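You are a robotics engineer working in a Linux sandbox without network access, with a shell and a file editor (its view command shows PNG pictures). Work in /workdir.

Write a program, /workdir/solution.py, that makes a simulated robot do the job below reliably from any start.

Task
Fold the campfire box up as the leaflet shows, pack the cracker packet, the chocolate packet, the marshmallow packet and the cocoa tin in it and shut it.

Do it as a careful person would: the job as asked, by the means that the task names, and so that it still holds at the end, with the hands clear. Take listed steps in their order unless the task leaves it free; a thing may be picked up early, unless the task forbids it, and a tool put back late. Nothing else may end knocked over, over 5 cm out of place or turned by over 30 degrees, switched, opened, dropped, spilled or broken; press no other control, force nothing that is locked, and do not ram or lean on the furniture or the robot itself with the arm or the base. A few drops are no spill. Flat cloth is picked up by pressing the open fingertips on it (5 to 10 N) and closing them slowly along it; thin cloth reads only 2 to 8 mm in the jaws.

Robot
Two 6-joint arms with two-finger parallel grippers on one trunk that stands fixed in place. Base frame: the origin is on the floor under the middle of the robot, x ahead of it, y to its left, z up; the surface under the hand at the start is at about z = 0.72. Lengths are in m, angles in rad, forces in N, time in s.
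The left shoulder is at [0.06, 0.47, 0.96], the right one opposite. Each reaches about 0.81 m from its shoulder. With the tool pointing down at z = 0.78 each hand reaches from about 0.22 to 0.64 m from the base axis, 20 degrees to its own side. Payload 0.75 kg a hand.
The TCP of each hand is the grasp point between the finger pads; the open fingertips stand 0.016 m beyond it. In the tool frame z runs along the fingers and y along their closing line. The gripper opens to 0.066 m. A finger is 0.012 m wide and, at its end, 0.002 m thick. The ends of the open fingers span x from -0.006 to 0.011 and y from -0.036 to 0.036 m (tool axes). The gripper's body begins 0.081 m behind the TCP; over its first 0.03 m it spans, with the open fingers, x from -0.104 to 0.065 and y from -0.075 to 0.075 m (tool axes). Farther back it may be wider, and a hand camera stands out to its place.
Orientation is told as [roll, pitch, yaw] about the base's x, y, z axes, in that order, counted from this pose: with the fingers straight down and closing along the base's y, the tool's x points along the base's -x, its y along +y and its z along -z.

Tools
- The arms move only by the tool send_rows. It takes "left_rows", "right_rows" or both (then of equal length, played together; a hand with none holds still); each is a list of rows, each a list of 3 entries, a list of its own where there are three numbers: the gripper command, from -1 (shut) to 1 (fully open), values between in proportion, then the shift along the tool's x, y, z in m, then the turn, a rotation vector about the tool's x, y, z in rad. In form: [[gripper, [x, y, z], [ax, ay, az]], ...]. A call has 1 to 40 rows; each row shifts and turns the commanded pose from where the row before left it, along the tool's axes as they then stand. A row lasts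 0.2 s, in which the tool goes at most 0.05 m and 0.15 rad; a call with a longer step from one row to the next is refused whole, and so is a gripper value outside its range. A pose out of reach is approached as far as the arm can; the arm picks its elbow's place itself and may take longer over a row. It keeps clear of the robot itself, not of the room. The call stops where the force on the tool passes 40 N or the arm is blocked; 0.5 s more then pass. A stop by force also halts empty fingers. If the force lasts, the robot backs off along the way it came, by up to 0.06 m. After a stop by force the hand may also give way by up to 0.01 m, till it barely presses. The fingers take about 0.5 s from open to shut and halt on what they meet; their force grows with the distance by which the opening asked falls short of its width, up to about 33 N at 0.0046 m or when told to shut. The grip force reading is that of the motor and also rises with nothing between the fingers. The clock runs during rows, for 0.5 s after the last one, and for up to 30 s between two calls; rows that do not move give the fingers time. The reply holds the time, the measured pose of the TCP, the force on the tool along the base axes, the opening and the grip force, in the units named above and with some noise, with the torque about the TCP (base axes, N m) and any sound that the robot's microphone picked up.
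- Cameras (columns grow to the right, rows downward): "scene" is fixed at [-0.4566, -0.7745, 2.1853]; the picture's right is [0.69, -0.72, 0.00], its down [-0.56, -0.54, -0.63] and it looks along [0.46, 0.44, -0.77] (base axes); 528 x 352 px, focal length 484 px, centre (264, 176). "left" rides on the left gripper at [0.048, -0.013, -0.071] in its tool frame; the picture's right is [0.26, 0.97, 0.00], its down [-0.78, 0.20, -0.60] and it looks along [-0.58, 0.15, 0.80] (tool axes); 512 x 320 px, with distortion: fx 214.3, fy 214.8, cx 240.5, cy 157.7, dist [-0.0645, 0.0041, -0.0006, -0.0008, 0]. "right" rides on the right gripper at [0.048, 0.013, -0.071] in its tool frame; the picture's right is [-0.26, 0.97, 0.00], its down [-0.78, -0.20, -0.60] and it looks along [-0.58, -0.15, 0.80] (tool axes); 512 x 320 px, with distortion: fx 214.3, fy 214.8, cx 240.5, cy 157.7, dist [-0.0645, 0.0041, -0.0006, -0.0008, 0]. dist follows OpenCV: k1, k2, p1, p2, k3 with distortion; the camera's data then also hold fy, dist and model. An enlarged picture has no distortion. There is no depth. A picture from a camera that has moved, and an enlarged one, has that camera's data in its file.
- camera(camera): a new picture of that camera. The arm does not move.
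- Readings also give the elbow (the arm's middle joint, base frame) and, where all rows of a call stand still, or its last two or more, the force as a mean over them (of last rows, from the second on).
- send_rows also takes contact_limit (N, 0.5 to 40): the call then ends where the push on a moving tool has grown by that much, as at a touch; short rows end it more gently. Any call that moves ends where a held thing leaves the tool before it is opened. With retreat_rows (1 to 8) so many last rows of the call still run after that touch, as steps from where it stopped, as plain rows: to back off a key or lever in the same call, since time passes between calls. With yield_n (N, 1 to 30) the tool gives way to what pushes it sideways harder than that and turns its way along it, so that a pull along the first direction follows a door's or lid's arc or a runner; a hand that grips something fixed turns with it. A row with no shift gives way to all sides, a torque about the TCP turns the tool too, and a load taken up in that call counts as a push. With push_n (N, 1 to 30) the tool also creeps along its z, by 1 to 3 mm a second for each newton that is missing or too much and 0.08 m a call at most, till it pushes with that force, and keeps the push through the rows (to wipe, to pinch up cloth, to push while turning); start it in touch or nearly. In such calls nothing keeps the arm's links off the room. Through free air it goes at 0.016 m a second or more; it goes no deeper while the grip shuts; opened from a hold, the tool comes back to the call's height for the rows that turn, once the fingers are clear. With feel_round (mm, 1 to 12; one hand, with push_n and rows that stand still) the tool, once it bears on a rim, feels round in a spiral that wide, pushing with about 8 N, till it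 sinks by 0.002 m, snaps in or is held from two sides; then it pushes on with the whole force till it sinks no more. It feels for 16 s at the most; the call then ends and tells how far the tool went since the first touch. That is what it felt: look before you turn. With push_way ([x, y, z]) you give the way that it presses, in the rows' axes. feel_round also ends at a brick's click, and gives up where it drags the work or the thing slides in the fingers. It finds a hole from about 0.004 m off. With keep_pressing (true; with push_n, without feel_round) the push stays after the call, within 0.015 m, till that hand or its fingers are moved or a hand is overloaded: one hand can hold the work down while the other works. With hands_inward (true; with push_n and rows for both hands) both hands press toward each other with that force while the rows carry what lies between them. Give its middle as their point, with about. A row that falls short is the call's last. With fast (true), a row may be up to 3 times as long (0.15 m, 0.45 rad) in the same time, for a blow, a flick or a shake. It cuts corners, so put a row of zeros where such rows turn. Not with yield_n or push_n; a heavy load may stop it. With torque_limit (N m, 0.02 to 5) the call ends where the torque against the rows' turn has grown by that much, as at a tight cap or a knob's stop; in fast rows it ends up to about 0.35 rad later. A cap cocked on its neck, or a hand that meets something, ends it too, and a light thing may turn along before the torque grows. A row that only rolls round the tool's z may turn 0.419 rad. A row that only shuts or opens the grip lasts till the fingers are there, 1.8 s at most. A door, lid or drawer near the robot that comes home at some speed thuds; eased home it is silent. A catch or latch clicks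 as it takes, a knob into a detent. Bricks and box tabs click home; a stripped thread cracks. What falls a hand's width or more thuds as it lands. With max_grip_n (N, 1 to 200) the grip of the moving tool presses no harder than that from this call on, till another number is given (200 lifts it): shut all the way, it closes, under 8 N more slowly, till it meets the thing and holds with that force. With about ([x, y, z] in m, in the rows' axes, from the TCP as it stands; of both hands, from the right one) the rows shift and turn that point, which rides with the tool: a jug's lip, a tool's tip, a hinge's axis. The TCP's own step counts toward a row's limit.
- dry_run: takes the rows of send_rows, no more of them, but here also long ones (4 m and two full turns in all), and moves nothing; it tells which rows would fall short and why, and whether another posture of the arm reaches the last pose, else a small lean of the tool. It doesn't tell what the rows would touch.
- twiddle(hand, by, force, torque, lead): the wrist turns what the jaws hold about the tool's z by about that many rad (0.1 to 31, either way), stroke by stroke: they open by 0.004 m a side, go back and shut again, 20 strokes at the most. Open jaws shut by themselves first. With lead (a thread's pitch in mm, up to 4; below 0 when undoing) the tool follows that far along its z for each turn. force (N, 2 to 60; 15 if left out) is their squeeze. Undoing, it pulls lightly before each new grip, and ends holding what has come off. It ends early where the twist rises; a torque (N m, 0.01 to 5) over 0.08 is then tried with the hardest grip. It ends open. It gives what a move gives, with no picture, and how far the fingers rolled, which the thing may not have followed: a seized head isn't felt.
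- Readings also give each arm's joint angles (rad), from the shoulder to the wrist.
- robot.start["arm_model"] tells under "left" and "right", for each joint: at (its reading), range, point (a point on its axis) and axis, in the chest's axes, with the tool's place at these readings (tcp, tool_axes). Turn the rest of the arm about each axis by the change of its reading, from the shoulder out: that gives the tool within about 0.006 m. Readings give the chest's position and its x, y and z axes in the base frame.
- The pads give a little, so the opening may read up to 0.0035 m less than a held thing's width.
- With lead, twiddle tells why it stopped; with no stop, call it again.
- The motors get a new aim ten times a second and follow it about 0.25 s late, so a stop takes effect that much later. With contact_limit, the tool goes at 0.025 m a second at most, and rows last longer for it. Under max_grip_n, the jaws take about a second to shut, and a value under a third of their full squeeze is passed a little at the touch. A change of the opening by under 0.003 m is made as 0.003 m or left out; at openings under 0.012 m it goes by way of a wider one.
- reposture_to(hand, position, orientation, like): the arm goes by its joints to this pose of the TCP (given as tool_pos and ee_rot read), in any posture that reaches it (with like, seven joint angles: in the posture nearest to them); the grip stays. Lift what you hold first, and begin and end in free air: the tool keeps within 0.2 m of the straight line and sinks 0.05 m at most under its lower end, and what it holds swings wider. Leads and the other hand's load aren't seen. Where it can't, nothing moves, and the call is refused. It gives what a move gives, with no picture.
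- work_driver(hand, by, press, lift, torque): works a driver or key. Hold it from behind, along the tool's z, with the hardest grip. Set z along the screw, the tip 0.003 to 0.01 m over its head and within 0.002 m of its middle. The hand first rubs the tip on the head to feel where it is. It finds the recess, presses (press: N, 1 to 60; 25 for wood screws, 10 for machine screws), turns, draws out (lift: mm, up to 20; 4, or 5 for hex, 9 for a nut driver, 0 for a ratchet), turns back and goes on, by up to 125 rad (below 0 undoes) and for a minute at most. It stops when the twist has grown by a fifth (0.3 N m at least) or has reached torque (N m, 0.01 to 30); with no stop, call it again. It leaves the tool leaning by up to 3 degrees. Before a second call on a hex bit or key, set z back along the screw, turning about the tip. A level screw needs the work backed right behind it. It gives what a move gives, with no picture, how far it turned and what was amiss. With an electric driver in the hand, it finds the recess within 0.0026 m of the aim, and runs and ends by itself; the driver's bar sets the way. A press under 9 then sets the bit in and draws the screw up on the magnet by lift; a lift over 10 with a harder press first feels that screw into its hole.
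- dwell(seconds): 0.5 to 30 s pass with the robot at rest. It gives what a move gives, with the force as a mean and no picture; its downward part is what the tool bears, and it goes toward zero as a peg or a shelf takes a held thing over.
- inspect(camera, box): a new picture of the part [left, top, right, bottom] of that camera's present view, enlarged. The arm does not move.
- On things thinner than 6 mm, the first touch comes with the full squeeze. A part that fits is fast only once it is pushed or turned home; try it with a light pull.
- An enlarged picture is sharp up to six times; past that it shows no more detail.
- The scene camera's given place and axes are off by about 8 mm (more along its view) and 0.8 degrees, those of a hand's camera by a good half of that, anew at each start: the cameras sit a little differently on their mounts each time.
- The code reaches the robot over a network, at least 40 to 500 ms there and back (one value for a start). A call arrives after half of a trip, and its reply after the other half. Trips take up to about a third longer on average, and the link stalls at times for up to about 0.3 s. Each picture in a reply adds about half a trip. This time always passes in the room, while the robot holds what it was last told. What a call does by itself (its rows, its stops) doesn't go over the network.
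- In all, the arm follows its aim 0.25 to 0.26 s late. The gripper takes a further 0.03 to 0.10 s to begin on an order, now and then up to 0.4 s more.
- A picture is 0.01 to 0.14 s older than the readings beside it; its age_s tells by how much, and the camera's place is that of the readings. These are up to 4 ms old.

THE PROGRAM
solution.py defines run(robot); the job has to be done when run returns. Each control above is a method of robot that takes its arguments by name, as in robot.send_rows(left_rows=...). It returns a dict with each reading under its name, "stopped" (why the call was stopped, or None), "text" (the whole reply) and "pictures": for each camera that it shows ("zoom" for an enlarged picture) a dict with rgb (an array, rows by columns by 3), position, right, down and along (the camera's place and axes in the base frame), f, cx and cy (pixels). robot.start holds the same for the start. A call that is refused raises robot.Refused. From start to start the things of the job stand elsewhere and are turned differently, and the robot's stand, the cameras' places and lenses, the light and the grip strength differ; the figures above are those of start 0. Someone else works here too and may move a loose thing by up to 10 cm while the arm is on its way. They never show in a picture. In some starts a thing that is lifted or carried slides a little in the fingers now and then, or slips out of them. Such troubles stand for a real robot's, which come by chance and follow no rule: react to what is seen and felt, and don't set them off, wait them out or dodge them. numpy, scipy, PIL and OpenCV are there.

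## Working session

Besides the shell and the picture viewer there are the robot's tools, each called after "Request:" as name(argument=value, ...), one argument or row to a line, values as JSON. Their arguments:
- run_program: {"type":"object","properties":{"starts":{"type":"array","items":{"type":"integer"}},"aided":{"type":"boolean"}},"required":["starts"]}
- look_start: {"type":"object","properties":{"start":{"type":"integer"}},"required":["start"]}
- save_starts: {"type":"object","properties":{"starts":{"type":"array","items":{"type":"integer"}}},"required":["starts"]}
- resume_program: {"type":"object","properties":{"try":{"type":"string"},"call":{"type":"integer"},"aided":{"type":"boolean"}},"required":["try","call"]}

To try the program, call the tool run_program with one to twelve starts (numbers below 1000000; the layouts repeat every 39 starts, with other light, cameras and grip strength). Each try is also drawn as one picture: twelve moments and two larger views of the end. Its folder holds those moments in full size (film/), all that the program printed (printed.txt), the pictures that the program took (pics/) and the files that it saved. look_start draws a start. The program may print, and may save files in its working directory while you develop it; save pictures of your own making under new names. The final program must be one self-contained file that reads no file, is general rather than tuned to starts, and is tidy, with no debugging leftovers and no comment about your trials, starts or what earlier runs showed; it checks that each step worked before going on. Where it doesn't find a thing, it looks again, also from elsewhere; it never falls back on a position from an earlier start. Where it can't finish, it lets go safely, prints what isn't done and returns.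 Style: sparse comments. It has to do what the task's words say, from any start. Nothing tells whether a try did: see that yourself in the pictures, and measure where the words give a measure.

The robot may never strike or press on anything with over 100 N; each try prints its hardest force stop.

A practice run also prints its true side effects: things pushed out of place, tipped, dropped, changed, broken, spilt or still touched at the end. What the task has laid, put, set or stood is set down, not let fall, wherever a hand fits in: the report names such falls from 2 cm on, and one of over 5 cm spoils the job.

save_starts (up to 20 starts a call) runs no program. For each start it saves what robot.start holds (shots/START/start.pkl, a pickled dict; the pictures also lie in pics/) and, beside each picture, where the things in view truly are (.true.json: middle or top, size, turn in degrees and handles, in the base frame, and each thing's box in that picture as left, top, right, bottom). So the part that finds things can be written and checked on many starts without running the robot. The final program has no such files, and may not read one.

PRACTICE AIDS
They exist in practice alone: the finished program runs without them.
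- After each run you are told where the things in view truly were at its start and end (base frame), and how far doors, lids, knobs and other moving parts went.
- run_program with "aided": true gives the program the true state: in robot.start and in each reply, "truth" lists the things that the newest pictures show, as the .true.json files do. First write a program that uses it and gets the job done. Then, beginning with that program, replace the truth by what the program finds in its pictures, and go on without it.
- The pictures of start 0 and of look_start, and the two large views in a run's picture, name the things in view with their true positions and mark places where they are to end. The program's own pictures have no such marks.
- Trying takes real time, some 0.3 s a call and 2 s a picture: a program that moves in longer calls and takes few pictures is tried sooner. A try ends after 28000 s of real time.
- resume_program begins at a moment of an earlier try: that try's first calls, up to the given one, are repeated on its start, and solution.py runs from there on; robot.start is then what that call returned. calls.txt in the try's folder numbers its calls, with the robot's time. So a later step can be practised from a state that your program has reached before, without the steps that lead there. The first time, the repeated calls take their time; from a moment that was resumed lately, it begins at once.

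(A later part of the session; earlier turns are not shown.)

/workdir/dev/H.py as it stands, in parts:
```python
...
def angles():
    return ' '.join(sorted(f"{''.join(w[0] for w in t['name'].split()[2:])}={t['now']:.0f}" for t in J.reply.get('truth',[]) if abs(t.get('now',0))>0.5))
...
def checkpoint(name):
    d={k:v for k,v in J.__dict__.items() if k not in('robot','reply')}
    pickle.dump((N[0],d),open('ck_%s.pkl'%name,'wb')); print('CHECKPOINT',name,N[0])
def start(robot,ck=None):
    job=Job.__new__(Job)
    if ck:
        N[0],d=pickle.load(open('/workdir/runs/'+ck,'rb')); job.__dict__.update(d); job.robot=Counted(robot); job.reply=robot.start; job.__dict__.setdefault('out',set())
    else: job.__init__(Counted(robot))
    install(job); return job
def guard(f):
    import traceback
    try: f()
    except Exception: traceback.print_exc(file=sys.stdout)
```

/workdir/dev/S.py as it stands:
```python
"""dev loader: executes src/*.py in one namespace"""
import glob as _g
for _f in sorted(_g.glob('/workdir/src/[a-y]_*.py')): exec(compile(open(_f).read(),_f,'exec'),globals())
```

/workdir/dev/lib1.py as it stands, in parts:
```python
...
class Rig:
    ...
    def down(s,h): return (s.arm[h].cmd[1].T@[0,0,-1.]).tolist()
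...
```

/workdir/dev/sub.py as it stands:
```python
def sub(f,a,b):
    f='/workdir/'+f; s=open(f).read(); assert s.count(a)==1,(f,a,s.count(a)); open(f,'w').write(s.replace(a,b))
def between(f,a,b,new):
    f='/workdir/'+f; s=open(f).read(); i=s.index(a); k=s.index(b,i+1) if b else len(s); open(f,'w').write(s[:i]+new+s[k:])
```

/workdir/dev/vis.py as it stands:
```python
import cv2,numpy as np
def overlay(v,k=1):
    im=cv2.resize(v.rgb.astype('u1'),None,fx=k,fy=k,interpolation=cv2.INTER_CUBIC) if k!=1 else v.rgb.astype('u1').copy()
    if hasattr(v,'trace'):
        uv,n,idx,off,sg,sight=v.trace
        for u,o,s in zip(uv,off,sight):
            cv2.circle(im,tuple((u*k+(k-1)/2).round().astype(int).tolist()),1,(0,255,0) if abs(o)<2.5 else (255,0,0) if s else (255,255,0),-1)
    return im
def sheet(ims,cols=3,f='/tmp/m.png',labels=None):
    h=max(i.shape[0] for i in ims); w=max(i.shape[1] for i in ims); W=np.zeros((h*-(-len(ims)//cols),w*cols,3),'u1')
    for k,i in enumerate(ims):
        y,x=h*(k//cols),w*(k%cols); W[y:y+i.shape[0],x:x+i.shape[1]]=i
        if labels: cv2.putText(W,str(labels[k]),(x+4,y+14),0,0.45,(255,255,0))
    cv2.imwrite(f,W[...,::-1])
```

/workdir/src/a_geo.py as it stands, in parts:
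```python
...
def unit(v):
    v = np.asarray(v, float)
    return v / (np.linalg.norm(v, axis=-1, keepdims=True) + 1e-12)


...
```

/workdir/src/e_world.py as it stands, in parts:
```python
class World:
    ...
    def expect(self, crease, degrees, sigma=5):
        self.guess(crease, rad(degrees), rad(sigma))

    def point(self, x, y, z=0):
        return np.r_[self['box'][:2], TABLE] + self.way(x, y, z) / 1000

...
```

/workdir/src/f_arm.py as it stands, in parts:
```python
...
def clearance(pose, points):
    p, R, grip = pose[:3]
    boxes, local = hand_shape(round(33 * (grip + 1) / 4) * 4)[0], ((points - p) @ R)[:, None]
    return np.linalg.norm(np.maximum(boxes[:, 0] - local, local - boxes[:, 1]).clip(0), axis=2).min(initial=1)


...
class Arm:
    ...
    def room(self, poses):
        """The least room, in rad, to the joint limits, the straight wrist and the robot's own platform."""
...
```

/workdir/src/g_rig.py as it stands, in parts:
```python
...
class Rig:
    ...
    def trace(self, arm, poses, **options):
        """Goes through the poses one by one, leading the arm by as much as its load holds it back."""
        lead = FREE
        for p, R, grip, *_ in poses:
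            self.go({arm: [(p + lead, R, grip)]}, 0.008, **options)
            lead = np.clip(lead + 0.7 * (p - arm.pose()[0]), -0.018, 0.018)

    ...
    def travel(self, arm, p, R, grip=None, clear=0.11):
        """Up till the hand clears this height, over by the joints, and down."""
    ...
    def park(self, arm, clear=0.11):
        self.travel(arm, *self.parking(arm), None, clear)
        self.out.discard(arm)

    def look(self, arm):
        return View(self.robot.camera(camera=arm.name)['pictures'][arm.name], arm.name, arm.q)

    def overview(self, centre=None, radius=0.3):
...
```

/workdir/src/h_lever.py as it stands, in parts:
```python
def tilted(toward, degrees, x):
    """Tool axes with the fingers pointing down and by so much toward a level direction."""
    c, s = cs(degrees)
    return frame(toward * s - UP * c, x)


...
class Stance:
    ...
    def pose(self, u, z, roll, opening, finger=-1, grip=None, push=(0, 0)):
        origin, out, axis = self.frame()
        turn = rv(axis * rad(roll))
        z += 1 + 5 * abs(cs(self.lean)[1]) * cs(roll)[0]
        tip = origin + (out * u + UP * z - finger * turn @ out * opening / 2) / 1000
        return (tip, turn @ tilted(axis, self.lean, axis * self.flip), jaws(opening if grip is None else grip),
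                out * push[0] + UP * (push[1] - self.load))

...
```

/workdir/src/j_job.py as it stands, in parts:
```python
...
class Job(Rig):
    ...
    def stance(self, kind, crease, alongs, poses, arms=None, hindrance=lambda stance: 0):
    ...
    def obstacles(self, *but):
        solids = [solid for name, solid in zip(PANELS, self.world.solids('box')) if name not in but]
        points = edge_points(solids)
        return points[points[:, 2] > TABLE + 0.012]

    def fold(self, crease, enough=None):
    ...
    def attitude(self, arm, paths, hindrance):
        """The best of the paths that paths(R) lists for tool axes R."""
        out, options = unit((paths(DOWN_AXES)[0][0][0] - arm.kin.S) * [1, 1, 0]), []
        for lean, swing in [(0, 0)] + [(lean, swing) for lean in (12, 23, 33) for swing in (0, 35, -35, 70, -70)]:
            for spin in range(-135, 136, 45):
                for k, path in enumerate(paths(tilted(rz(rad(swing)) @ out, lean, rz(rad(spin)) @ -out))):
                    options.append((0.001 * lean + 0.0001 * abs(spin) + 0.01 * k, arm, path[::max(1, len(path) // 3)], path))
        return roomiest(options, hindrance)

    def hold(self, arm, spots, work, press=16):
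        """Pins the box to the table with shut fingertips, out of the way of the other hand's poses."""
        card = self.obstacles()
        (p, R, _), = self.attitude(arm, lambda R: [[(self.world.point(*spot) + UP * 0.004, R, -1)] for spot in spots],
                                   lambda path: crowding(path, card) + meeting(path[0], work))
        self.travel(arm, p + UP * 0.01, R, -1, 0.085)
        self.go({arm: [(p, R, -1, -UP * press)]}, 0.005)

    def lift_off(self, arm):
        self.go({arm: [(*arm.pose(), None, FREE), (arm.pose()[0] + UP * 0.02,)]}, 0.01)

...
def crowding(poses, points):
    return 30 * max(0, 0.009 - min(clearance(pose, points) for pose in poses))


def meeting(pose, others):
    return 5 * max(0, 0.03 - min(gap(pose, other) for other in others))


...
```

```bash
cd /workdir; tail -70 runs/050_start2/out.txt | cut -c1-220; ls runs/050_start2 runs/050_start2/film runs/050_start2/pics | head -80
```

```text
#348 693 move r A[-7.0 3.7 18.5] B[49.7 22.7] o59.7 S10 F[10 9 28] T-0.99 iw=13 lbe=84 lfe=80 ls=74 rbe=87 rfe=88 rs=67 wt=13 b[4 -1 -0]  
#349 695 move r A[-4.0 4.1 27.0] B[45.8 29.5] o55.9 S10 F[13 9 26] T-0.85 iw=20 lbe=84 lfe=80 ls=74 rbe=87 rfe=88 rs=67 wt=14 b[4 -1 -0]  
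#350 696 move r A[-2.5 4.4 33.7] B[37.5 31.0] o48.0 S0 F[11 7 24] T-0.64 iw=4 lbe=84 lfe=80 ls=74 rbe=87 rfe=88 rs=67 wt=1 b[4 -1 -0]  
#351 698 let_go r A[-3.7 4.6 33.7] B[50.0 40.5] o64.6 S0 F[-6 -5 10] T-0.01 iw=4 lbe=84 lfe=80 ls=74 rbe=87 rfe=88 rs=67 wt=1 b[4 -0 -0]  
#352 700 let_go r A[-1.9 17.4 34.5] B[52.5 54.7] o66.0 S0 F[-10 -7 -5] T-0.00 iw=4 lbe=84 lfe=80 ls=74 rbe=87 rfe=88 rs=67 wt=1 b[4 -0 -0]  
#354 711 travel:fold r[0 -159 60] e[0.4 -0.5 -0.8] F[-2 -1 3] o66 iw=4 lbe=84 lfe=80 ls=74 rbe=87 rfe=88 rs=67 wt=1 b[4 -0 -0]  
  VIEW 355 right ok n47 1.00 top=3 ls=73 lfe=89 lbe=90 rs=67 rfe=90 rbe=89 | iw=4 lbe=84 lfe=80 ls=74 rbe=87 rfe=88 rs=67 wt=1 b[3 0 -0]
#356 713 fold r[0 -161 31] e[0.2 0.1 0.0] F[2 2 3] o66 iw=4 lbe=84 lfe=80 ls=74 rbe=87 rfe=88 rs=67 wt=1 b[3 0 -0]  
#357 714 seat r A[-8.4 8.1 -3.2] B[57.5 4.4] o66.0 S0 F[-2 -2 3] T0.17 iw=4 lbe=84 lfe=80 ls=74 rbe=87 rfe=88 rs=67 wt=1 b[3 0 -0]  
#358 715 seat r A[-7.8 4.0 -3.2] B[58.1 0.3] o66.0 S0 F[1 2 11] T0.50 iw=4 lbe=84 lfe=80 ls=74 rbe=87 rfe=88 rs=67 wt=1 b[3 0 -0]  
#359 717 seat r A[-7.4 3.6 -3.3] B[57.7 -0.2] o65.3 S0 F[1 2 30] T0.90 iw=4 lbe=84 lfe=80 ls=74 rbe=87 rfe=88 rs=67 wt=1 b[3 0 -0]  
#360 718 seat r A[-7.3 3.0 -2.5] B[58.0 0.2] o65.3 S0 F[1 1 22] T0.45 iw=4 lbe=84 lfe=80 ls=74 rbe=87 rfe=88 rs=67 wt=1 b[3 0 -0]  
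#361 719 move r A[-5.9 2.8 -2.6] B[54.1 0.1] o60.1 S3 F[4 3 26] T-0.14 iw=4 lbe=84 lfe=80 ls=74 rbe=87 rfe=88 rs=67 wt=1 b[3 -1 -0]  
#362 720 move r A[-5.9 2.8 -2.3] B[53.6 0.3] o59.5 S11 F[6 5 25] T-0.89 iw=4 lbe=84 lfe=80 ls=74 rbe=87 rfe=88 rs=67 wt=1 b[3 -1 -0]  
#363 722 move r A[-5.7 3.5 10.0] B[52.2 13.7] o58.8 S12 F[8 8 24] T-0.90 iw=13 lbe=84 lfe=80 ls=74 rbe=87 rfe=88 rs=67 wt=7 b[3 -1 -0]  
#364 724 move r A[-6.1 3.9 18.9] B[48.8 22.7] o58.0 S12 F[11 7 27] T-0.91 iw=18 lbe=84 lfe=80 ls=74 rbe=87 rfe=88 rs=67 wt=12 b[3 -1 -0]  
#365 726 move r A[-4.2 4.2 26.9] B[45.2 29.3] o55.4 S10 F[6 5 25] T-0.55 iw=26 lbe=84 lfe=80 ls=74 rbe=87 rfe=88 rs=67 wt=14 b[3 -1 -0]  
#366 728 move r A[-1.1 4.6 34.1] B[41.7 33.6] o51.7 S10 F[13 9 26] T-0.69 iw=32 lbe=84 lfe=80 ls=74 rbe=87 rfe=88 rs=67 wt=14 b[3 -1 -0]  
#367 730 let_go r A[-2.1 5.0 33.3] B[51.9 40.4] o64.6 S0 F[-6 -5 11] T-0.11 iw=10 lbe=84 lfe=80 ls=74 rbe=87 rfe=88 rs=67 wt=1 b[4 0 1]  
#368 732 let_go r A[-0.2 17.6 34.2] B[54.4 54.7] o66.0 S0 F[-9 -7 -5] T-0.03 iw=10 lbe=84 lfe=80 ls=74 rbe=87 rfe=88 rs=67 wt=1 b[4 0 1]  
#369 735 travel:fold r[-1 -159 59] e[-0.5 -0.8 -1.8] F[-2 -3 2] o66 iw=10 lbe=84 lfe=80 ls=74 rbe=87 rfe=88 rs=67 wt=1 b[4 0 1]  
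  VIEW 370 right ok n46 1.00 top=9 ls=73 lfe=89 lbe=90 rs=67 rfe=90 rbe=89 | iw=10 lbe=84 lfe=80 ls=74 rbe=87 rfe=88 rs=67 wt=1 b[4 0 0]
#371 742 travel:park r[-316 -193 231] e[0.9 2.2 1.4] F[1 5 1] o66 iw=10 lbe=84 lfe=80 ls=74 wt=1 b[4 0 0]  
#372 748 travel:hold l[-1 45 14] e[-1.4 0.2 -0.4] F[-5 5 4] o0 lbe=84 lfe=80 ls=74 rbe=87 rfe=88 rs=67 wt=1 b[4 0 0]  
#373 750 hold l[-0 45 6] e[-0.1 -0.2 2.3] F[-5 7 25] o0 lbe=84 lfe=80 ls=74 rbe=87 rfe=88 rs=67 wt=1 b[4 0 0]  
#374 755 travel:roll_in r[-1 -190 15] e[-0.7 -1.4 -0.1] F[-4 -1 4] o35 iw=10 lbe=84 lfe=80 ls=74 rbe=87 rfe=88 rs=67 wt=1 b[4 0 0]  
  VIEW 375 right ok n54 1.00 top=11 ls=73 lfe=88 lbe=90 rs=67 rfe=89 rbe=87 | iw=10 lbe=84 lfe=80 ls=74 rbe=87 rfe=88 rs=67 wt=1 b[5 -0 0]
#376 756 trace r[-0 -190 14] e[-0.2 -1.4 -1.6] F[-4 -1 4] o35 iw=10 lbe=84 lfe=80 ls=74 rbe=87 rfe=88 rs=67 wt=1 b[5 -1 0]  
#377 757 trace r[1 -172 16] e[0.5 -1.8 -0.7] F[-5 -3 3] o35 iw=10 lbe=84 lfe=80 ls=74 rbe=87 rfe=88 rs=67 wt=1 b[5 -1 0]  
#378 758 trace r[-0 -166 24] e[0.1 -3.0 -2.3] F[0 -2 -7] o35 fw=3 iw=13 lbe=84 lfe=80 ls=74 rbe=87 rfe=88 rs=67 wt=4 b[5 -1 0]  
#379 759 trace r[1 -159 36] e[0.8 -4.8 -4.2] F[-0 -3 -6] o35 fw=8 iw=18 lbe=84 lfe=80 ls=74 rbe=87 rfe=88 rs=67 wt=7 b[5 -1 0]  
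#380 761 trace r[1 -150 51] e[1.4 -6.4 -4.9] F[-1 -3 -7] o36 fw=15 iw=22 lbe=84 lfe=80 ls=74 rbe=87 rfe=88 rs=67 wt=10 b[5 -1 0]  
#381 762 trace r[2 -137 68] e[2.8 -6.2 -4.1] F[-1 -3 -7] o36 fw=29 iw=23 lbe=84 lfe=80 ls=74 rbe=87 rfe=88 rs=67 wt=11 b[6 -1 0]  
#382 763 trace r[2 -123 81] e[4.0 -6.7 -3.6] F[1 -3 -6] o35 fw=43 iw=22 lbe=84 lfe=80 ls=74 rbe=87 rfe=88 rs=67 wt=10 b[6 -1 0]  
#383 764 trace r[2 -105 92] e[5.3 -5.9 -2.1] F[1 -2 -5] o35 fw=58 iw=21 lbe=84 lfe=80 ls=74 rbe=87 rfe=88 rs=67 wt=9 b[6 -1 0]  
#384 766 trace r[-2 -85 97] e[3.1 -3.9 -1.4] F[-5 -7 3] o35 fw=72 iw=20 lbe=84 lfe=83 ls=73 rbe=87 rfe=88 rs=67 wt=9 b[6 -1 0]  
#385 767 trace r[0 -68 98] e[4.0 -3.2 -0.9] F[-5 -6 3] o35 fw=84 iw=20 lbe=84 lfe=88 ls=72 rbe=87 rfe=88 rs=67 wt=9 b[6 -1 0]  
#386 768 trace r[0 -54 93] e[4.3 -0.8 1.5] F[-6 -6 6] o35 fw=95 iw=21 lbe=84 lfe=106 ls=72 rbe=87 rfe=102 rs=67 wt=10 b[6 -1 -1]  
#387 769 trace r[1 -44 86] e[4.8 2.9 7.7] F[-4 -5 10] o34 fw=97 iw=31 lbe=84 lfe=117 ls=72 rbe=87 rfe=111 rs=68 wt=17 b[6 -1 -1]  
#388 771 trace r[-0 -50 70] e[4.2 5.7 6.9] F[-4 -5 7] o19 fw=99 iw=45 lbe=84 lfe=121 ls=69 rbe=87 rfe=121 rs=68 wt=19 b[6 -1 -1]  
#389 772 trace r[-2 -61 70] e[2.0 5.8 9.2] F[6 8 3] o0 fw=94 iw=45 lbe=84 lfe=109 ls=69 rbe=87 rfe=110 rs=68 wt=18 b[6 -1 -1]  
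#390 773 trace r[-2 -68 68] e[0.8 7.3 9.6] F[6 7 4] o14 fw=97 iw=42 lbe=84 lfe=114 ls=69 rbe=87 rfe=114 rs=68 wt=18 b[6 -1 -1]  
#391 774 trace r[-0 -77 65] e[0.9 6.7 9.2] F[5 7 4] o28 fw=98 iw=42 lbe=84 lfe=115 ls=69 rbe=87 rfe=116 rs=68 wt=17 b[6 -1 -1]  
#392 776 trace r[-0 -83 65] e[1.0 7.5 9.5] F[5 7 4] o43 fw=98 iw=42 lbe=84 lfe=116 ls=68 rbe=87 rfe=117 rs=66 wt=18 b[6 -1 -1]  
#393 777 trace r[0 -79 60] e[1.2 7.8 12.8] F[2 4 9] o43 fw=100 iw=43 lbe=84 lfe=124 ls=68 rbe=87 rfe=122 rs=68 wt=19 b[6 -1 -1]  
#394 778 trace r[1 -75 58] e[0.0 0.0 0.0] F[-2 -2 3] o42 fw=102 iw=41 lbe=84 lfe=136 ls=68 rbe=87 rfe=133 rs=67 wt=23 b[6 -1 -1] ERR stopped in row 2 (right hand): the force on the tool passed its limit at 40 N (the read
Traceback (most recent call last):
  File "/workdir/dev/H.py", line 70, in guard
    try: f()
         ~^^
  File "solution.py", line 4, in <lambda>
    j=start(robot,'048_start2/ck_mid.pkl'); guard(lambda:job(j))
                                                         ~~~^^^
  File "solution.py", line 11, in job
    s=j.roll_in(); j.overview(j.world.point(0,-60),0.12)
  File "/workdir/src/j_job.py", line 220, in roll_in
    self.trace(arm, poses(s), max_grip_n=200)
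    ~~~~~~~~~~^^^^^^^^^^^^^^^^^^^^^^^^^^^^^^^
  File "/workdir/src/g_rig.py", line 52, in trace
    self.go({arm: [(p + lead, R, grip)]}, 0.008, **options)
    ~~~~~~~^^^^^^^^^^^^^^^^^^^^^^^^^^^^^^^^^^^^^^^^^^^^^^^^
  File "/workdir/dev/H.py", line 40, in _go
    if err: raise err
            ^^^^^^^^^
  File "/workdir/dev/H.py", line 28, in _go
    try: go0(self,moves,*a,**k)
         ~~~^^^^^^^^^^^^^^^^^^^
  File "/workdir/src/g_rig.py", line 46, in go
    raise Stopped(trouble)
S.Stopped: stopped in row 2 (right hand): the force on the tool passed its limit at 40 N (the readings are from after the stop); the commanded pose is now the measured one
runs/050_start2:
calls.txt
ck_ears.pkl
film
film.png
out.txt
ov
pics
printed.txt
solution.py

runs/050_start2/film:
00_520s.png
01_549s.png
02_549s.png
03_580s.png
04_612s.png
05_648s.png
06_648s.png
07_682s.png
08_718s.png
09_756s.png
10_756s.png
11_778s.png

runs/050_start2/pics:
342_right.json
342_right.png
347_left.json
347_left.png
357_left.json
357_left.png
368_right.json
368_right.png
378_right.json
378_right.png
389_zoom.json
389_zoom.png
392_right.json
392_right.png
407_right.json
407_right.png
423_right.json
423_right.png
428_right.json
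428_right.png
```

View /workdir/start0/pics/000_scene.png

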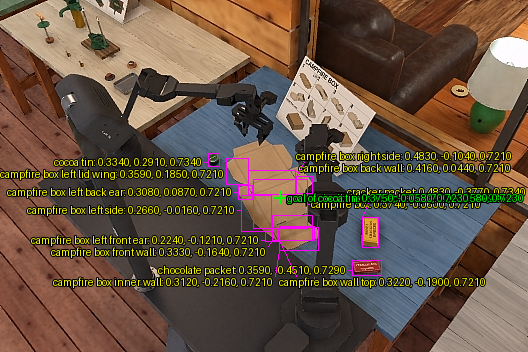

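View /workdir/runs/050_start2/film.png

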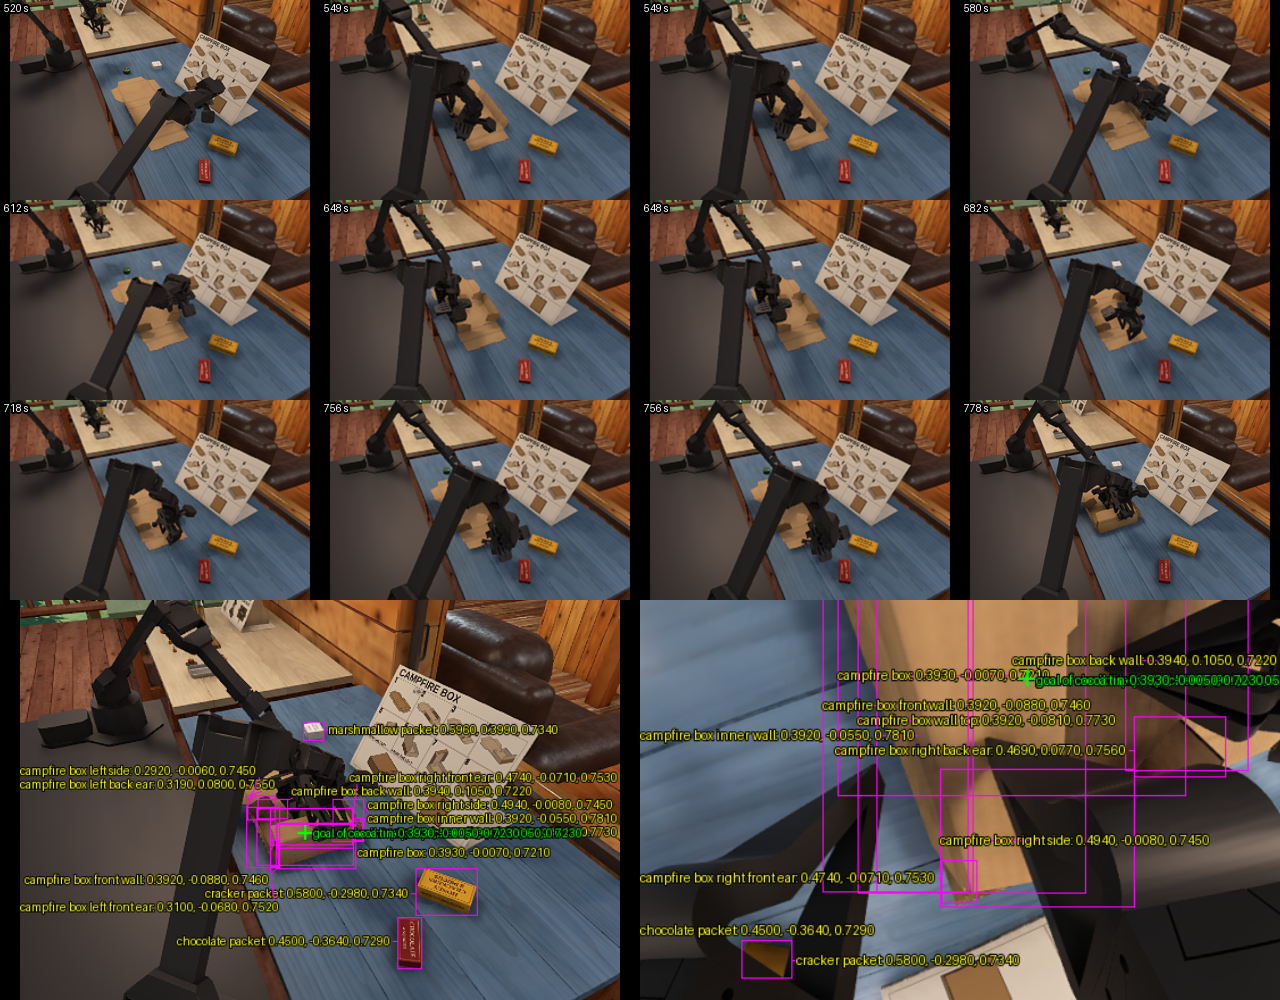

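```bash
cd /workdir
cat dev/sub.py; python - <<'E'
import sys; sys.path.insert(0,'dev')
from sub import *
between('src/j_job.py','    def roll_in(self):','def crowding(','''    def curl(self):
        """Folds the inner wall over while the other hand keeps the front wall flat."""
        world, arm = self.world, self.front_arm
        self.fold('top', 7)

        def poses(s):
            return [s.pose(68, 2, -42, 26, 1), s.pose(56, 2, -42, 26, 1), s.pose(47, 3, -42, 26, 1)] + [
                s.pose(*on_inner(0, 0, angle, 36), -42, 26, 1) for angle in (18, 32, 47, 62, 77, 92, 105, 117)]

        s = self.stance(Stance, 'top', [0, 30, -30], lambda s: poses(s)[::2], [arm])
        self.park(arm)
        self.hold(self.lid_arm, [(0, -108)], poses(s)[-3:])
        self.travel(arm, *poses(s)[0][:3], 0.06)
        world.see(self.look(arm))
        self.trace(arm, poses(s), max_grip_n=200)
        s.go(*poses(s)[-2:-6:-1], s.pose(70, 25, -42, 26, 1), step=0.012)
        self.lift_off(self.lid_arm)
        world.expect('top', 27, 8)
        world.expect('inner', 27, 8)

    def roll_in(self):
        world, arm = self.world, self.front_arm

        def poses(s):
            path = [s.pose(u, z, -45, 66, 1) for u, z in ((78, 8), (66, 0.5), (56, 0.5), (50, 1))]
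            path += [s.pose(*on_front(angle, r), -45, 66, 1) for angle, r in ((10, 46), (22, 43), (36, 42), (50, 42), (64, 42), (76, 42), (85, 42))]
            for total, height in ((60, 42), (75, 42), (90, 41), (105, 38), (120, 34), (135, 29), (150, 25), (165, 22), (176, 20)):
                toe = np.array(on_front(87, height))
                u, z = toe - on_inner(87, 49.9, total, 27)
                path.append(s.pose(*toe, np.degrees(np.arctan2(z, u)), np.hypot(u, z), 1))
            return path

        s = self.stance(Stance, 'front', [0], lambda s: poses(s)[::3], [arm])
        self.hold(self.lid_arm, [(0, 45), (0, 60)], poses(s)[10::3])
        self.travel(arm, *poses(s)[0][:3], 0.04)
        world.see(self.look(arm))
        return s, poses(s)


def on_front(angle, r):
    c, s = cs(angle)
    return r * c + 1.5 * s, 1.5 + r * s - 1.5 * c


def on_inner(front, height, total, r):
    """The point r from the inner wall's crease on its outer face, for the front wall's angle and the turn over its top."""
    c, s = cs(front + total)
    return np.multiply(cs(front), height) + np.multiply(cs(front + total / 2), 6.8) + (r * c + 1.5 * s, 1.5 + r * s - 1.5 * c)


''')
E
cat > /tmp/t.py <<'E'
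import sys; sys.path.insert(0,'/workdir/dev')
from S import *
for total, height in ((60, 42), (75, 42), (90, 41), (105, 38), (120, 34), (135, 29), (150, 25), (165, 22), (176, 20)):
    toe = np.array(on_front(87, height))
    u, z = toe - on_inner(87, 49.9, total, 27)
    print(total,toe.round(1),on_inner(87, 49.9, total, 27).round(1),np.degrees(np.arctan2(z, u)).round(), np.hypot(u, z).round())
E
python /tmp/t.py
```

```text
def sub(f,a,b):
    f='/workdir/'+f; s=open(f).read(); assert s.count(a)==1,(f,a,s.count(a)); open(f,'w').write(s.replace(a,b))
def between(f,a,b,new):
    f='/workdir/'+f; s=open(f).read(); i=s.index(a); k=s.index(b,i+1) if b else len(s); open(f,'w').write(s[:i]+new+s[k:])
60 [ 3.7 43.4] [-22.3  73.4] -49.0 40.0
75 [ 3.7 43.4] [-26.5  66.7] -38.0 38.0
90 [ 3.6 42.4] [-28.8  59.3] -28.0 37.0
105 [ 3.5 39.4] [-29.3  51.6] -20.0 35.0
120 [ 3.3 35.4] [-27.8  44.1] -16.0 32.0
135 [ 3.  30.4] [-24.6  37.3] -14.0 28.0
150 [ 2.8 26.4] [-19.8  31.6] -13.0 23.0
165 [ 2.6 23.4] [-13.8  27.4] -14.0 17.0
176 [ 2.5 21.4] [-8.9 25.3] -19.0 12.0
```

```bash
cd /workdir; python - <<'E'
import sys; sys.path.insert(0,'dev')
from sub import *
between('src/j_job.py','    def roll_in(self):','def on_front(','''    def roll_in(self):
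        """Lifts the front wall; then the toe keeps it upright while the heel rolls the inner wall down."""
        world, arm = self.world, self.front_arm

        def lift(s):
            spots = [(78, 8), (66, 0.5), (56, 0.5), (50, 1), on_front(10, 46)] + [on_front(a, 42) for a in (22, 36, 50, 64, 78)]
            return [s.pose(u, z, -45, 66, 1) for u, z in spots]

        def roll(s):
            path = [s.pose(u, 42, -45, 37, 1) for u in (75, 55, 35, 22, 12)]
            for total, tilt in ((68, -43), (80, -35), (93, -27), (107, -18), (120, -10), (135, -5), (150, 0), (163, 0), (175, 0)):
                u, z = on_inner(87, 49.9, total, 27)
                path.append(s.pose(u, z, tilt, max(12.5, (3.5 - u) / cs(tilt)[0])))
            return path

        s = self.stance(Stance, 'front', [0], lambda s: (lift(s) + roll(s))[::3], [arm])
        self.hold(self.lid_arm, [(0, 45), (0, 60)], roll(s)[4::3] + lift(s)[-1:])
        self.travel(arm, *lift(s)[0][:3], 0.04)
        world.see(self.look(arm))
        self.trace(arm, lift(s))
        s.go(s.pose(*on_front(50, 42), -45, 66, 1), s.pose(105, 40, -45, 66, 1), step=0.015)
        self.trace(arm, roll(s))
        return s


''')
E
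cat > solution.py <<'E'
import sys,os; sys.path.insert(0,'/workdir/dev')
from H import *
def run(robot):
    j=start(robot,'050_start2/ck_ears.pkl'); guard(lambda:job(j))
def job(j):
    j.curl(); checkpoint('curl')
    s=j.roll_in(); j.overview(j.world.point(0,-60),0.12); checkpoint('rolled')
    s.go(s.pose(-3.4, 20, 0, 10, 0, 0),max_grip_n=200);
    s.go(s.pose(-3.4, 20, 0, 10, 0, 0,push=(0,-12))); 
    s.go(s.pose(-3.4, 20, 0, 30, 0),s.pose(-3.4, 70, 0, 30, 0)); j.look(s.arm); j.lift_off(j.lid_arm)
    for a in j.arms.values(): j.park(a)
    j.overview(j.world.point(0,-20),0.15); print(angles()); checkpoint('front')
E
```

```text
(no output)
```

Request:
resume_program(
  try="050_start2",
  call=338,
  aided=true,
)

```text
start 2: the program ran to its end; ended at 764 s after 45 calls; force stops 0; side effects: campfire front is still touched; campfire inner is still touched; picture: runs/051_start2/film.png
truly, at the start (base frame, m): campfire box middle [0.41, -0.009, 0.721], turned -7.0 degrees; cracker packet middle [0.58, -0.298, 0.734], turned 128.0 degrees; campfire box inside top [0.411, -0.008, 0.723], turned -7.0 degrees; chocolate packet middle [0.45, -0.364, 0.729], turned -122.0 degrees; marshmallow packet middle [0.596, 0.399, 0.734], turned -98.0 degrees; cocoa tin middle [0.402, 0.413, 0.734], turned 51.0 degrees; campfire box lid flap middle [0.448, 0.309, 0.721], turned to 0.0 degrees (shut 90.0, open 0.0); campfire box lid middle [0.436, 0.207, 0.721], turned to 0.0 degrees (shut 90.0, open 0.0); campfire box left lid wing middle [0.331, 0.223, 0.721], turned to 0.0 degrees (shut 90.0, open 0.0); campfire box left front ear middle [0.282, -0.107, 0.721], turned to -0.0 degrees (shut 90.0, open 0.0); campfire box right lid wing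 middle [0.542, 0.198, 0.721], turned to 0.0 degrees (shut 90.0, open 0.0); campfire box wall top middle [0.394, -0.149, 0.721], turned to -0.0 degrees (shut 90.0, open 0.0); campfire box front wall middle [0.398, -0.12, 0.721], turned to -0.0 degrees (shut 90.0, open 0.0); campfire box inner wall middle [0.391, -0.176, 0.721], turned to -0.0 degrees (shut 90.0, open 0.0); campfire box back wall middle [0.423, 0.102, 0.721], turned to -0.0 degrees (shut 90.0, open 0.0); campfire box left side middle [0.295, 0.004, 0.721], turned to 0.0 degrees (shut 90.0, open 0.0)
truly, at the end (base frame, m): campfire box middle [0.392, -0.005, 0.722], turned 0.0 degrees; cracker packet middle [0.58, -0.298, 0.734], turned 128.0 degrees; campfire box inside top [0.392, -0.004, 0.723], turned 0.0 degrees; chocolate packet middle [0.45, -0.364, 0.729], turned -122.0 degrees; marshmallow packet middle [0.596, 0.399, 0.734], turned -98.0 degrees; cocoa tin middle [0.402, 0.413, 0.734], turned 51.0 degrees; campfire box front wall middle [0.392, -0.117, 0.721], turned to 0.0 degrees (shut 90.0, open 0.0); campfire box inner wall middle [0.391, -0.155, 0.749], turned to 28.0 degrees (shut 90.0, open 0.0); campfire box wall top middle [0.391, -0.145, 0.724], turned to 43.1 degrees (shut 90.0, open 0.0); campfire box left front ear middle [0.321, -0.093, 0.753], turned to 80.0 degrees (shut 90.0, open 0.0); campfire box right front ear middle [0.466, -0.09, 0.756], turned to 88.3 degrees (shut 90.0, open 0.0); campfire box left side middle [0.294, -0.005, 0.746], turned to 74.2 degrees (shut 90.0, open 0.0); campfire box right side middle [0.494, -0.006, 0.745], turned to 67.4 degrees (shut 90.0, open 0.0); campfire box left back ear middle [0.322, 0.081, 0.753], turned to 83.9 degrees (shut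 90.0, open 0.0); campfire box right back ear middle [0.468, 0.079, 0.755], turned to 86.9 degrees (shut 90.0, open 0.0); campfire box back wall middle [0.393, 0.106, 0.722], turned to -0.0 degrees (shut 90.0, open 0.0)
truly, parts that move: campfire box lid flap turns from 90 (shut) to 0 (open) degrees: 0 at the start, 0 to 0 on the way, 0 at the end; campfire box lid turns from 90 (shut) to 0 (open) degrees: 0 at the start, 0 to 0.1 on the way, 0 at the end; campfire box left lid wing turns from 90 (shut) to 0 (open) degrees: 0 at the start, 0 to 0.5 on the way, 0.5 at the end; campfire box left front ear turns from 90 (shut) to 0 (open) degrees: -0 at the start, -1 to 157.3 on the way, 80 at the end; campfire box right lid wing turns from 90 (shut) to 0 (open) degrees: 0 at the start, 0 to 0.1 on the way, 0.1 at the end; campfire box wall top turns from 90 (shut) to 0 (open) degrees: -0 at the start, -0 to 43.1 on the way, 43.1 at the end; campfire box front wall turns from 90 (shut) to 0 (open) degrees: -0 at the start, -0.1 to 0.1 on the way, 0 at the end; campfire box inner wall turns from 90 (shut) to 0 (open) degrees: -0 at the start, -0.3 to 28.5 on the way, 28 at the end
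```

```bash
cd /workdir; dev/o | grep -v ' seat \| move \|let_go' | sed 's/lbe=[0-9]* //; s/rbe=[0-9]* //' | cut -c1-200
```

```text
#339 682 travel:fold r[1 -161 32] e[0.7 0.3 -0.2] F[2 1 2] o66 lfe=80 ls=74 rfe=88 rs=67 b[4 1 -0]  
  VIEW 340 right ok n54 0.92 ls=73 lfe=89 rs=67 rfe=89 | lbe=84 lfe=80 ls=74 rbe=87 rfe=88 rs=67 b[4 1 0]
#341 683 fold r[0 -161 30] e[0.1 0.5 -2.2] F[-1 -1 2] o66 lfe=80 ls=74 rfe=88 rs=67 b[4 1 0]  
#353 708 travel:fold r[-0 -158 60] e[-0.0 0.3 -0.6] F[2 2 3] o66 lfe=80 ls=74 rfe=88 rs=67 b[4 1 0]  
  VIEW 354 right ok n46 1.00 ls=73 lfe=89 rs=67 rfe=90 | lbe=84 lfe=80 ls=74 rbe=87 rfe=88 rs=67 b[4 0 -0]
#355 710 fold r[-0 -161 30] e[-0.4 0.3 -0.8] F[-0 0 3] o66 lfe=80 ls=74 rfe=88 rs=67 b[4 0 -0]  
#368 731 travel:fold r[-1 -159 60] e[-0.6 -0.7 -1.0] F[-2 -1 2] o66 iw=8 lfe=80 ls=74 rfe=88 rs=67 b[5 0 1]  
  VIEW 369 right ok n46 1.00 top=7 ls=73 lfe=89 rs=67 rfe=90 | iw=8 lbe=84 lfe=80 ls=74 rbe=87 rfe=88 rs=67 b[5 1 0]
#370 739 travel:park r[-316 -195 232] e[0.1 1.3 1.9] F[-0 6 1] o66 iw=8 lfe=80 ls=74 b[5 1 0]  
#372 748 travel:hold l[-2 -109 14] e[-2.2 -1.1 -0.1] F[-8 11 4] o0 iw=8 lfe=80 ls=74 rfe=88 rs=67 b[5 1 0]  
#373 750 hold l[-3 -108 5] e[-2.8 -0.0 0.8] F[-2 4 23] o0 iw=8 lfe=80 ls=74 rfe=88 rs=67 b[5 1 0]  
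#374 755 travel:curl r[-1 -198 11] e[-1.0 -3.1 -0.6] F[-8 -7 12] o26 iw=8 lfe=80 ls=74 rfe=88 rs=67 b[5 1 0]  
  VIEW 375 right ok n40 1.00 top=9 ls=73 lfe=88 rs=67 rfe=89 | iw=8 lbe=84 lfe=80 ls=74 rbe=87 rfe=88 rs=67 b[6 0 1]
#376 756 trace r[0 -199 11] e[0.4 -3.6 -0.4] F[-5 -5 9] o26 iw=8 lfe=80 ls=74 rfe=88 rs=67 b[6 0 1]  
#377 757 trace r[6 -191 11] e[6.4 -11.0 -0.5] F[-6 -14 18] o26 iw=8 lfe=80 ls=74 rfe=88 rs=67 b[6 0 1]  
#378 758 trace r[-3 -171 12] e[2.0 -5.7 -1.6] F[-4 -5 4] o26 iw=10 lfe=80 ls=74 rfe=88 rs=67 wt=1 b[6 0 1]  
#379 760 trace r[-3 -167 18] e[-0.5 -5.2 -4.9] F[-1 -4 -7] o26 iw=16 lfe=80 ls=74 rfe=88 rs=67 wt=6 b[6 0 1]  
#380 760 trace r[-4 -163 28] e[-3.1 -3.5 -6.6] F[-1 -1 -9] o26 iw=22 lfe=80 ls=74 rfe=88 rs=67 wt=11 b[6 0 1]  
#381 762 trace r[-3 -159 37] e[-4.6 -4.0 -7.6] F[-2 -1 -10] o26 iw=27 lfe=80 ls=74 rfe=88 rs=67 wt=18 b[6 0 1]  
#382 763 trace r[-1 -153 44] e[-4.4 -5.9 -9.1] F[-2 -3 -9] o26 iw=28 lfe=80 ls=74 rfe=88 rs=67 wt=28 b[6 0 1]  
#383 764 trace r[1 -144 50] e[-2.8 -7.4 -8.5] F[-0 -3 -7] o26 iw=28 lfe=80 ls=74 rfe=88 rs=67 wt=43 b[6 0 1]  
#383 764 trace r[1 -144 50] e[-2.8 -7.4 -8.5] F[-0 -3 -7] o26 iw=28 lfe=80 ls=74 rfe=88 rs=67 wt=43 b[6 0 1] ERR the hands would meet 
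Traceback (most recent call last):
  File "/workdir/dev/H.py", line 70, in guard
    try: f()
         ~^^
  File "solution.py", line 4, in <lambda>
    j=start(robot,'050_start2/ck_ears.pkl'); guard(lambda:job(j))
                                                          ~~~^^^
  File "solution.py", line 6, in job
    j.curl(); checkpoint('curl')
    ~~~~~~^^
  File "/workdir/src/j_job.py", line 210, in curl
    self.trace(arm, poses(s), max_grip_n=200)
    ~~~~~~~~~~^^^^^^^^^^^^^^^^^^^^^^^^^^^^^^^
  File "/workdir/src/g_rig.py", line 52, in trace
    self.go({arm: [(p + lead, R, grip)]}, 0.008, **options)
    ~~~~~~~^^^^^^^^^^^^^^^^^^^^^^^^^^^^^^^^^^^^^^^^^^^^^^^^
  File "/workdir/dev/H.py", line 40, in _go
    if err: raise err
            ^^^^^^^^^
  File "/workdir/dev/H.py", line 28, in _go
    try: go0(self,moves,*a,**k)
         ~~~^^^^^^^^^^^^^^^^^^^
  File "/workdir/src/g_rig.py", line 34, in go
    self.vet(paths)
    ~~~~~~~~^^^^^^^
  File "/workdir/src/g_rig.py", line 21, in vet
    raise Failed('the hands would meet')
S.Failed: the hands would meet
```

```bash
cd /workdir; cat > dev/off.py <<'E'
import sys,pickle; sys.path.insert(0,'/workdir/dev')
from S import *
import S
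def load(ck):
    job=Job.__new__(Job); n,d=pickle.load(open('/workdir/runs/'+ck,'rb')); job.__dict__.update(d); return job
E
cat > /tmp/t.py <<'E'
import sys; sys.path.insert(0,'/workdir/dev')
from off import *
j=load('050_start2/ck_ears.pkl'); w=j.world
def poses(s):
    return [s.pose(68, 2, -42, 26, 1), s.pose(56, 2, -42, 26, 1), s.pose(47, 3, -42, 26, 1)] + [
        s.pose(*on_inner(0, 0, angle, 36), -42, 26, 1) for angle in (18, 32, 47, 62, 77, 92, 105, 117)]
card=j.obstacles()
for along in (0,30,-30,45,-45):
    s=j.stance(Stance,'top',[along],lambda s:poses(s)[::2],[j.front_arm]); print(along,s.lean,s.flip,j.front_arm.room(poses(s)))
    arm=j.lid_arm; p=w.point(0,-108)+UP*0.004; out=unit((p-arm.kin.S)*[1,1,0]); res=[]
    for lean in (23,33,42):
        for swing in (0,35,-35,-70):
            for spin in range(-135,136,45):
                R=tilted(rz(rad(swing))@out,lean,rz(rad(spin))@-out)
                if arm.room([(p,R,-1)])>0: res.append((round(min(gap((p,R,-1),o) for o in poses(s)[-3:])*1000),round(clearance((p,R,-1),card)*1000),round(arm.room([(p,R,-1)]),2),lean,swing,spin))
    print(sorted(res,key=lambda r:-min(r[0],r[1]*2))[:5])
E
python /tmp/t.py
```

```text
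0 0 1 0.29124243459014243
[(7, 7, np.float64(0.05), 42, -35, -135), (7, 7, np.float64(0.02), 42, -35, 45), (7, 3, np.float64(0.04), 42, -35, 135), (2, 10, np.float64(0.04), 42, -35, -90), (0, 0, np.float64(0.11), 33, 0, -135)]
30 0 1 0.3290649943712598
[(14, 10, np.float64(0.04), 42, -35, -90), (9, 3, np.float64(0.1), 33, 0, 45), (5, 7, np.float64(0.05), 42, -35, -135), (5, 3, np.float64(0.04), 42, -35, 135), (4, 11, np.float64(0.04), 42, -35, -45)]
-30 0 1 0.2591508798759863
[(12, 7, np.float64(0.05), 42, -35, -135), (12, 7, np.float64(0.02), 42, -35, 45), (16, 3, np.float64(0.04), 42, -35, 135), (5, 10, np.float64(0.04), 42, -35, -90), (2, 11, np.float64(0.0), 33, -35, -135)]
45 0 1 0.3500629552919665
[(17, 11, np.float64(0.04), 42, -35, -45), (15, 10, np.float64(0.04), 42, -35, -90), (14, 11, np.float64(0.0), 33, -35, -135), (18, 7, np.float64(0.05), 42, -35, -135), (10, 7, np.float64(0.02), 42, -35, 45)]
-45 0 1 0.24536950937767732
[(15, 10, np.float64(0.04), 42, -35, -90), (15, 7, np.float64(0.05), 42, -35, -135), (17, 7, np.float64(0.02), 42, -35, 45), (20, 3, np.float64(0.04), 42, -35, 135), (4, 11, np.float64(0.0), 33, -35, -135)]
```

```bash
cd /workdir; python - <<'E'
import sys; sys.path.insert(0,'dev')
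from sub import *
between('src/j_job.py','    def curl(self):','    def roll_in(','''    def curl(self):
        """Folds the inner wall over; the other hand keeps the front wall flat till it stands upright."""
        world, arm = self.world, self.front_arm
        self.fold('top', 7)
        at = lambda s, *angles: [s.pose(*on_inner(0, 0, angle, 36), -42, 26, 1) for angle in angles]
        first = lambda s: [s.pose(u, 3.5, -42, 26, 1) for u in (68, 56, 47)] + at(s, 18, 32, 47, 62, 76, 88)
        s = self.stance(Stance, 'top', [30, -30], lambda s: first(s)[::2] + at(s, 135), [arm])
        self.park(arm)
        self.hold(self.lid_arm, [(0, -108)], at(s, 76, 95))
        self.travel(arm, *first(s)[0][:3], 0.06)
        world.see(self.look(arm))
        self.trace(arm, first(s), max_grip_n=200)
        s.go(*at(s, 70, 45), step=0.012)
        self.lift_off(self.lid_arm)
        self.hold(self.lid_arm, [(0, 45), (0, 60)], at(s, 135))
        self.trace(arm, at(s, 65, 85, 100, 115, 125, 135))
        s.go(*at(s, 110, 85, 60), s.pose(70, 25, -42, 26, 1), step=0.012)
        world.expect('top', 30, 8)
        world.expect('inner', 30, 8)

''')
sub('src/j_job.py',"        self.hold(self.lid_arm, [(0, 45), (0, 60)], roll(s)[4::3] + lift(s)[-1:])\n","")
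sub('src/j_job.py',"((78, 8), (66, 0.5), (56, 0.5), (50, 1), on_front(10, 46)]".replace('((','[('),"[(78, 8), (66, 3), (56, 3), (50, 3), on_front(10, 46)]")
sub('src/j_job.py',"    return 5 * max(0, 0.03 - min(gap(pose, other) for other in others))","    least = min(gap(pose, other) for other in others)\n    return 5 * max(0, 0.03 - least) + 60 * max(0, 0.008 - least)")
sub('src/j_job.py',"for lean in (12, 23, 33) for swing","for lean in (12, 23, 33, 40) for swing")
E
```

```text
(no output)
```

Request:
resume_program(
  try="050_start2",
  call=338,
  aided=true,
)

```text
start 2: the program ran to its end; ended at 816 s after 80 calls; force stops 0; side effects: campfire is still touched; campfire inner is still touched; picture: runs/052_start2/film.png
truly, at the start (base frame, m): campfire box middle [0.41, -0.009, 0.721], turned -7.0 degrees; cracker packet middle [0.58, -0.298, 0.734], turned 128.0 degrees; campfire box inside top [0.411, -0.008, 0.723], turned -7.0 degrees; chocolate packet middle [0.45, -0.364, 0.729], turned -122.0 degrees; marshmallow packet middle [0.596, 0.399, 0.734], turned -98.0 degrees; cocoa tin middle [0.402, 0.413, 0.734], turned 51.0 degrees; campfire box lid flap middle [0.448, 0.309, 0.721], turned to 0.0 degrees (shut 90.0, open 0.0); campfire box lid middle [0.436, 0.207, 0.721], turned to 0.0 degrees (shut 90.0, open 0.0); campfire box left lid wing middle [0.331, 0.223, 0.721], turned to 0.0 degrees (shut 90.0, open 0.0); campfire box left front ear middle [0.282, -0.107, 0.721], turned to -0.0 degrees (shut 90.0, open 0.0); campfire box right lid wing middle [0.542, 0.198, 0.721], turned to 0.0 degrees (shut 90.0, open 0.0); campfire box wall top middle [0.394, -0.149, 0.721], turned to -0.0 degrees (shut 90.0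, open 0.0); campfire box front wall middle [0.398, -0.12, 0.721], turned to -0.0 degrees (shut 90.0, open 0.0); campfire box inner wall middle [0.391, -0.176, 0.721], turned to -0.0 degrees (shut 90.0, open 0.0); campfire box back wall middle [0.423, 0.102, 0.721], turned to -0.0 degrees (shut 90.0, open 0.0); campfire box left side middle [0.295, 0.004, 0.721], turned to 0.0 degrees (shut 90.0, open 0.0)
truly, at the end (base frame, m): campfire box middle [0.394, -0.007, 0.721], turned -1.0 degrees; cracker packet middle [0.58, -0.298, 0.734], turned 128.0 degrees; campfire box inside top [0.394, -0.005, 0.723], turned -1.0 degrees; chocolate packet middle [0.45, -0.364, 0.729], turned -122.0 degrees; marshmallow packet middle [0.596, 0.399, 0.734], turned -98.0 degrees; cocoa tin middle [0.402, 0.413, 0.734], turned 51.0 degrees; campfire box wall top middle [0.393, -0.086, 0.773], turned to 48.7 degrees (shut 90.0, open 0.0); campfire box inner wall middle [0.393, -0.059, 0.78], turned to 23.9 degrees (shut 90.0, open 0.0); campfire box front wall middle [0.392, -0.091, 0.747], turned to 95.9 degrees (shut 90.0, open 0.0); campfire box back wall middle [0.395, 0.105, 0.721], turned to 0.0 degrees (shut 90.0, open 0.0); campfire box right front ear middle [0.469, -0.074, 0.752], turned to 127.0 degrees (shut 90.0, open 0.0); campfire box right back ear middle [0.466, 0.077, 0.753], turned to 86.9 degrees (shut 90.0, open 0.0); campfire box left back ear middle [0.325, 0.08, 0.752], turned to 83.9 degrees (shut 90.0, open 0.0); campfire box left front ear middle [0.32, -0.075, 0.751], turned to 120.2 degrees (shut 90.0, open 0.0); campfire box right side middle [0.492, -0.008, 0.746], turned to 73.4 degrees (shut 90.0, open 0.0); campfire box left side middle [0.296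, -0.006, 0.746], turned to 77.2 degrees (shut 90.0, open 0.0)
truly, parts that move: campfire box lid flap turns from 90 (shut) to 0 (open) degrees: 0 at the start, 0 to 0 on the way, 0 at the end; campfire box lid turns from 90 (shut) to 0 (open) degrees: 0 at the start, 0 to 0 on the way, 0 at the end; campfire box left lid wing turns from 90 (shut) to 0 (open) degrees: 0 at the start, 0 to 0.5 on the way, 0.5 at the end; campfire box left front ear turns from 90 (shut) to 0 (open) degrees: -0 at the start, -0 to 120.2 on the way, 120.2 at the end; campfire box right lid wing turns from 90 (shut) to 0 (open) degrees: 0 at the start, 0 to 0 on the way, 0 at the end; campfire box wall top turns from 90 (shut) to 0 (open) degrees: -0 at the start, -0 to 95.1 on the way, 48.7 at the end; campfire box front wall turns from 90 (shut) to 0 (open) degrees: -0 at the start, -0.1 to 95.9 on the way, 95.9 at the end; campfire box inner wall turns from 90 (shut) to 0 (open) degrees: -0 at the start, -0 to 40.4 on the way, 23.9 at the end
```

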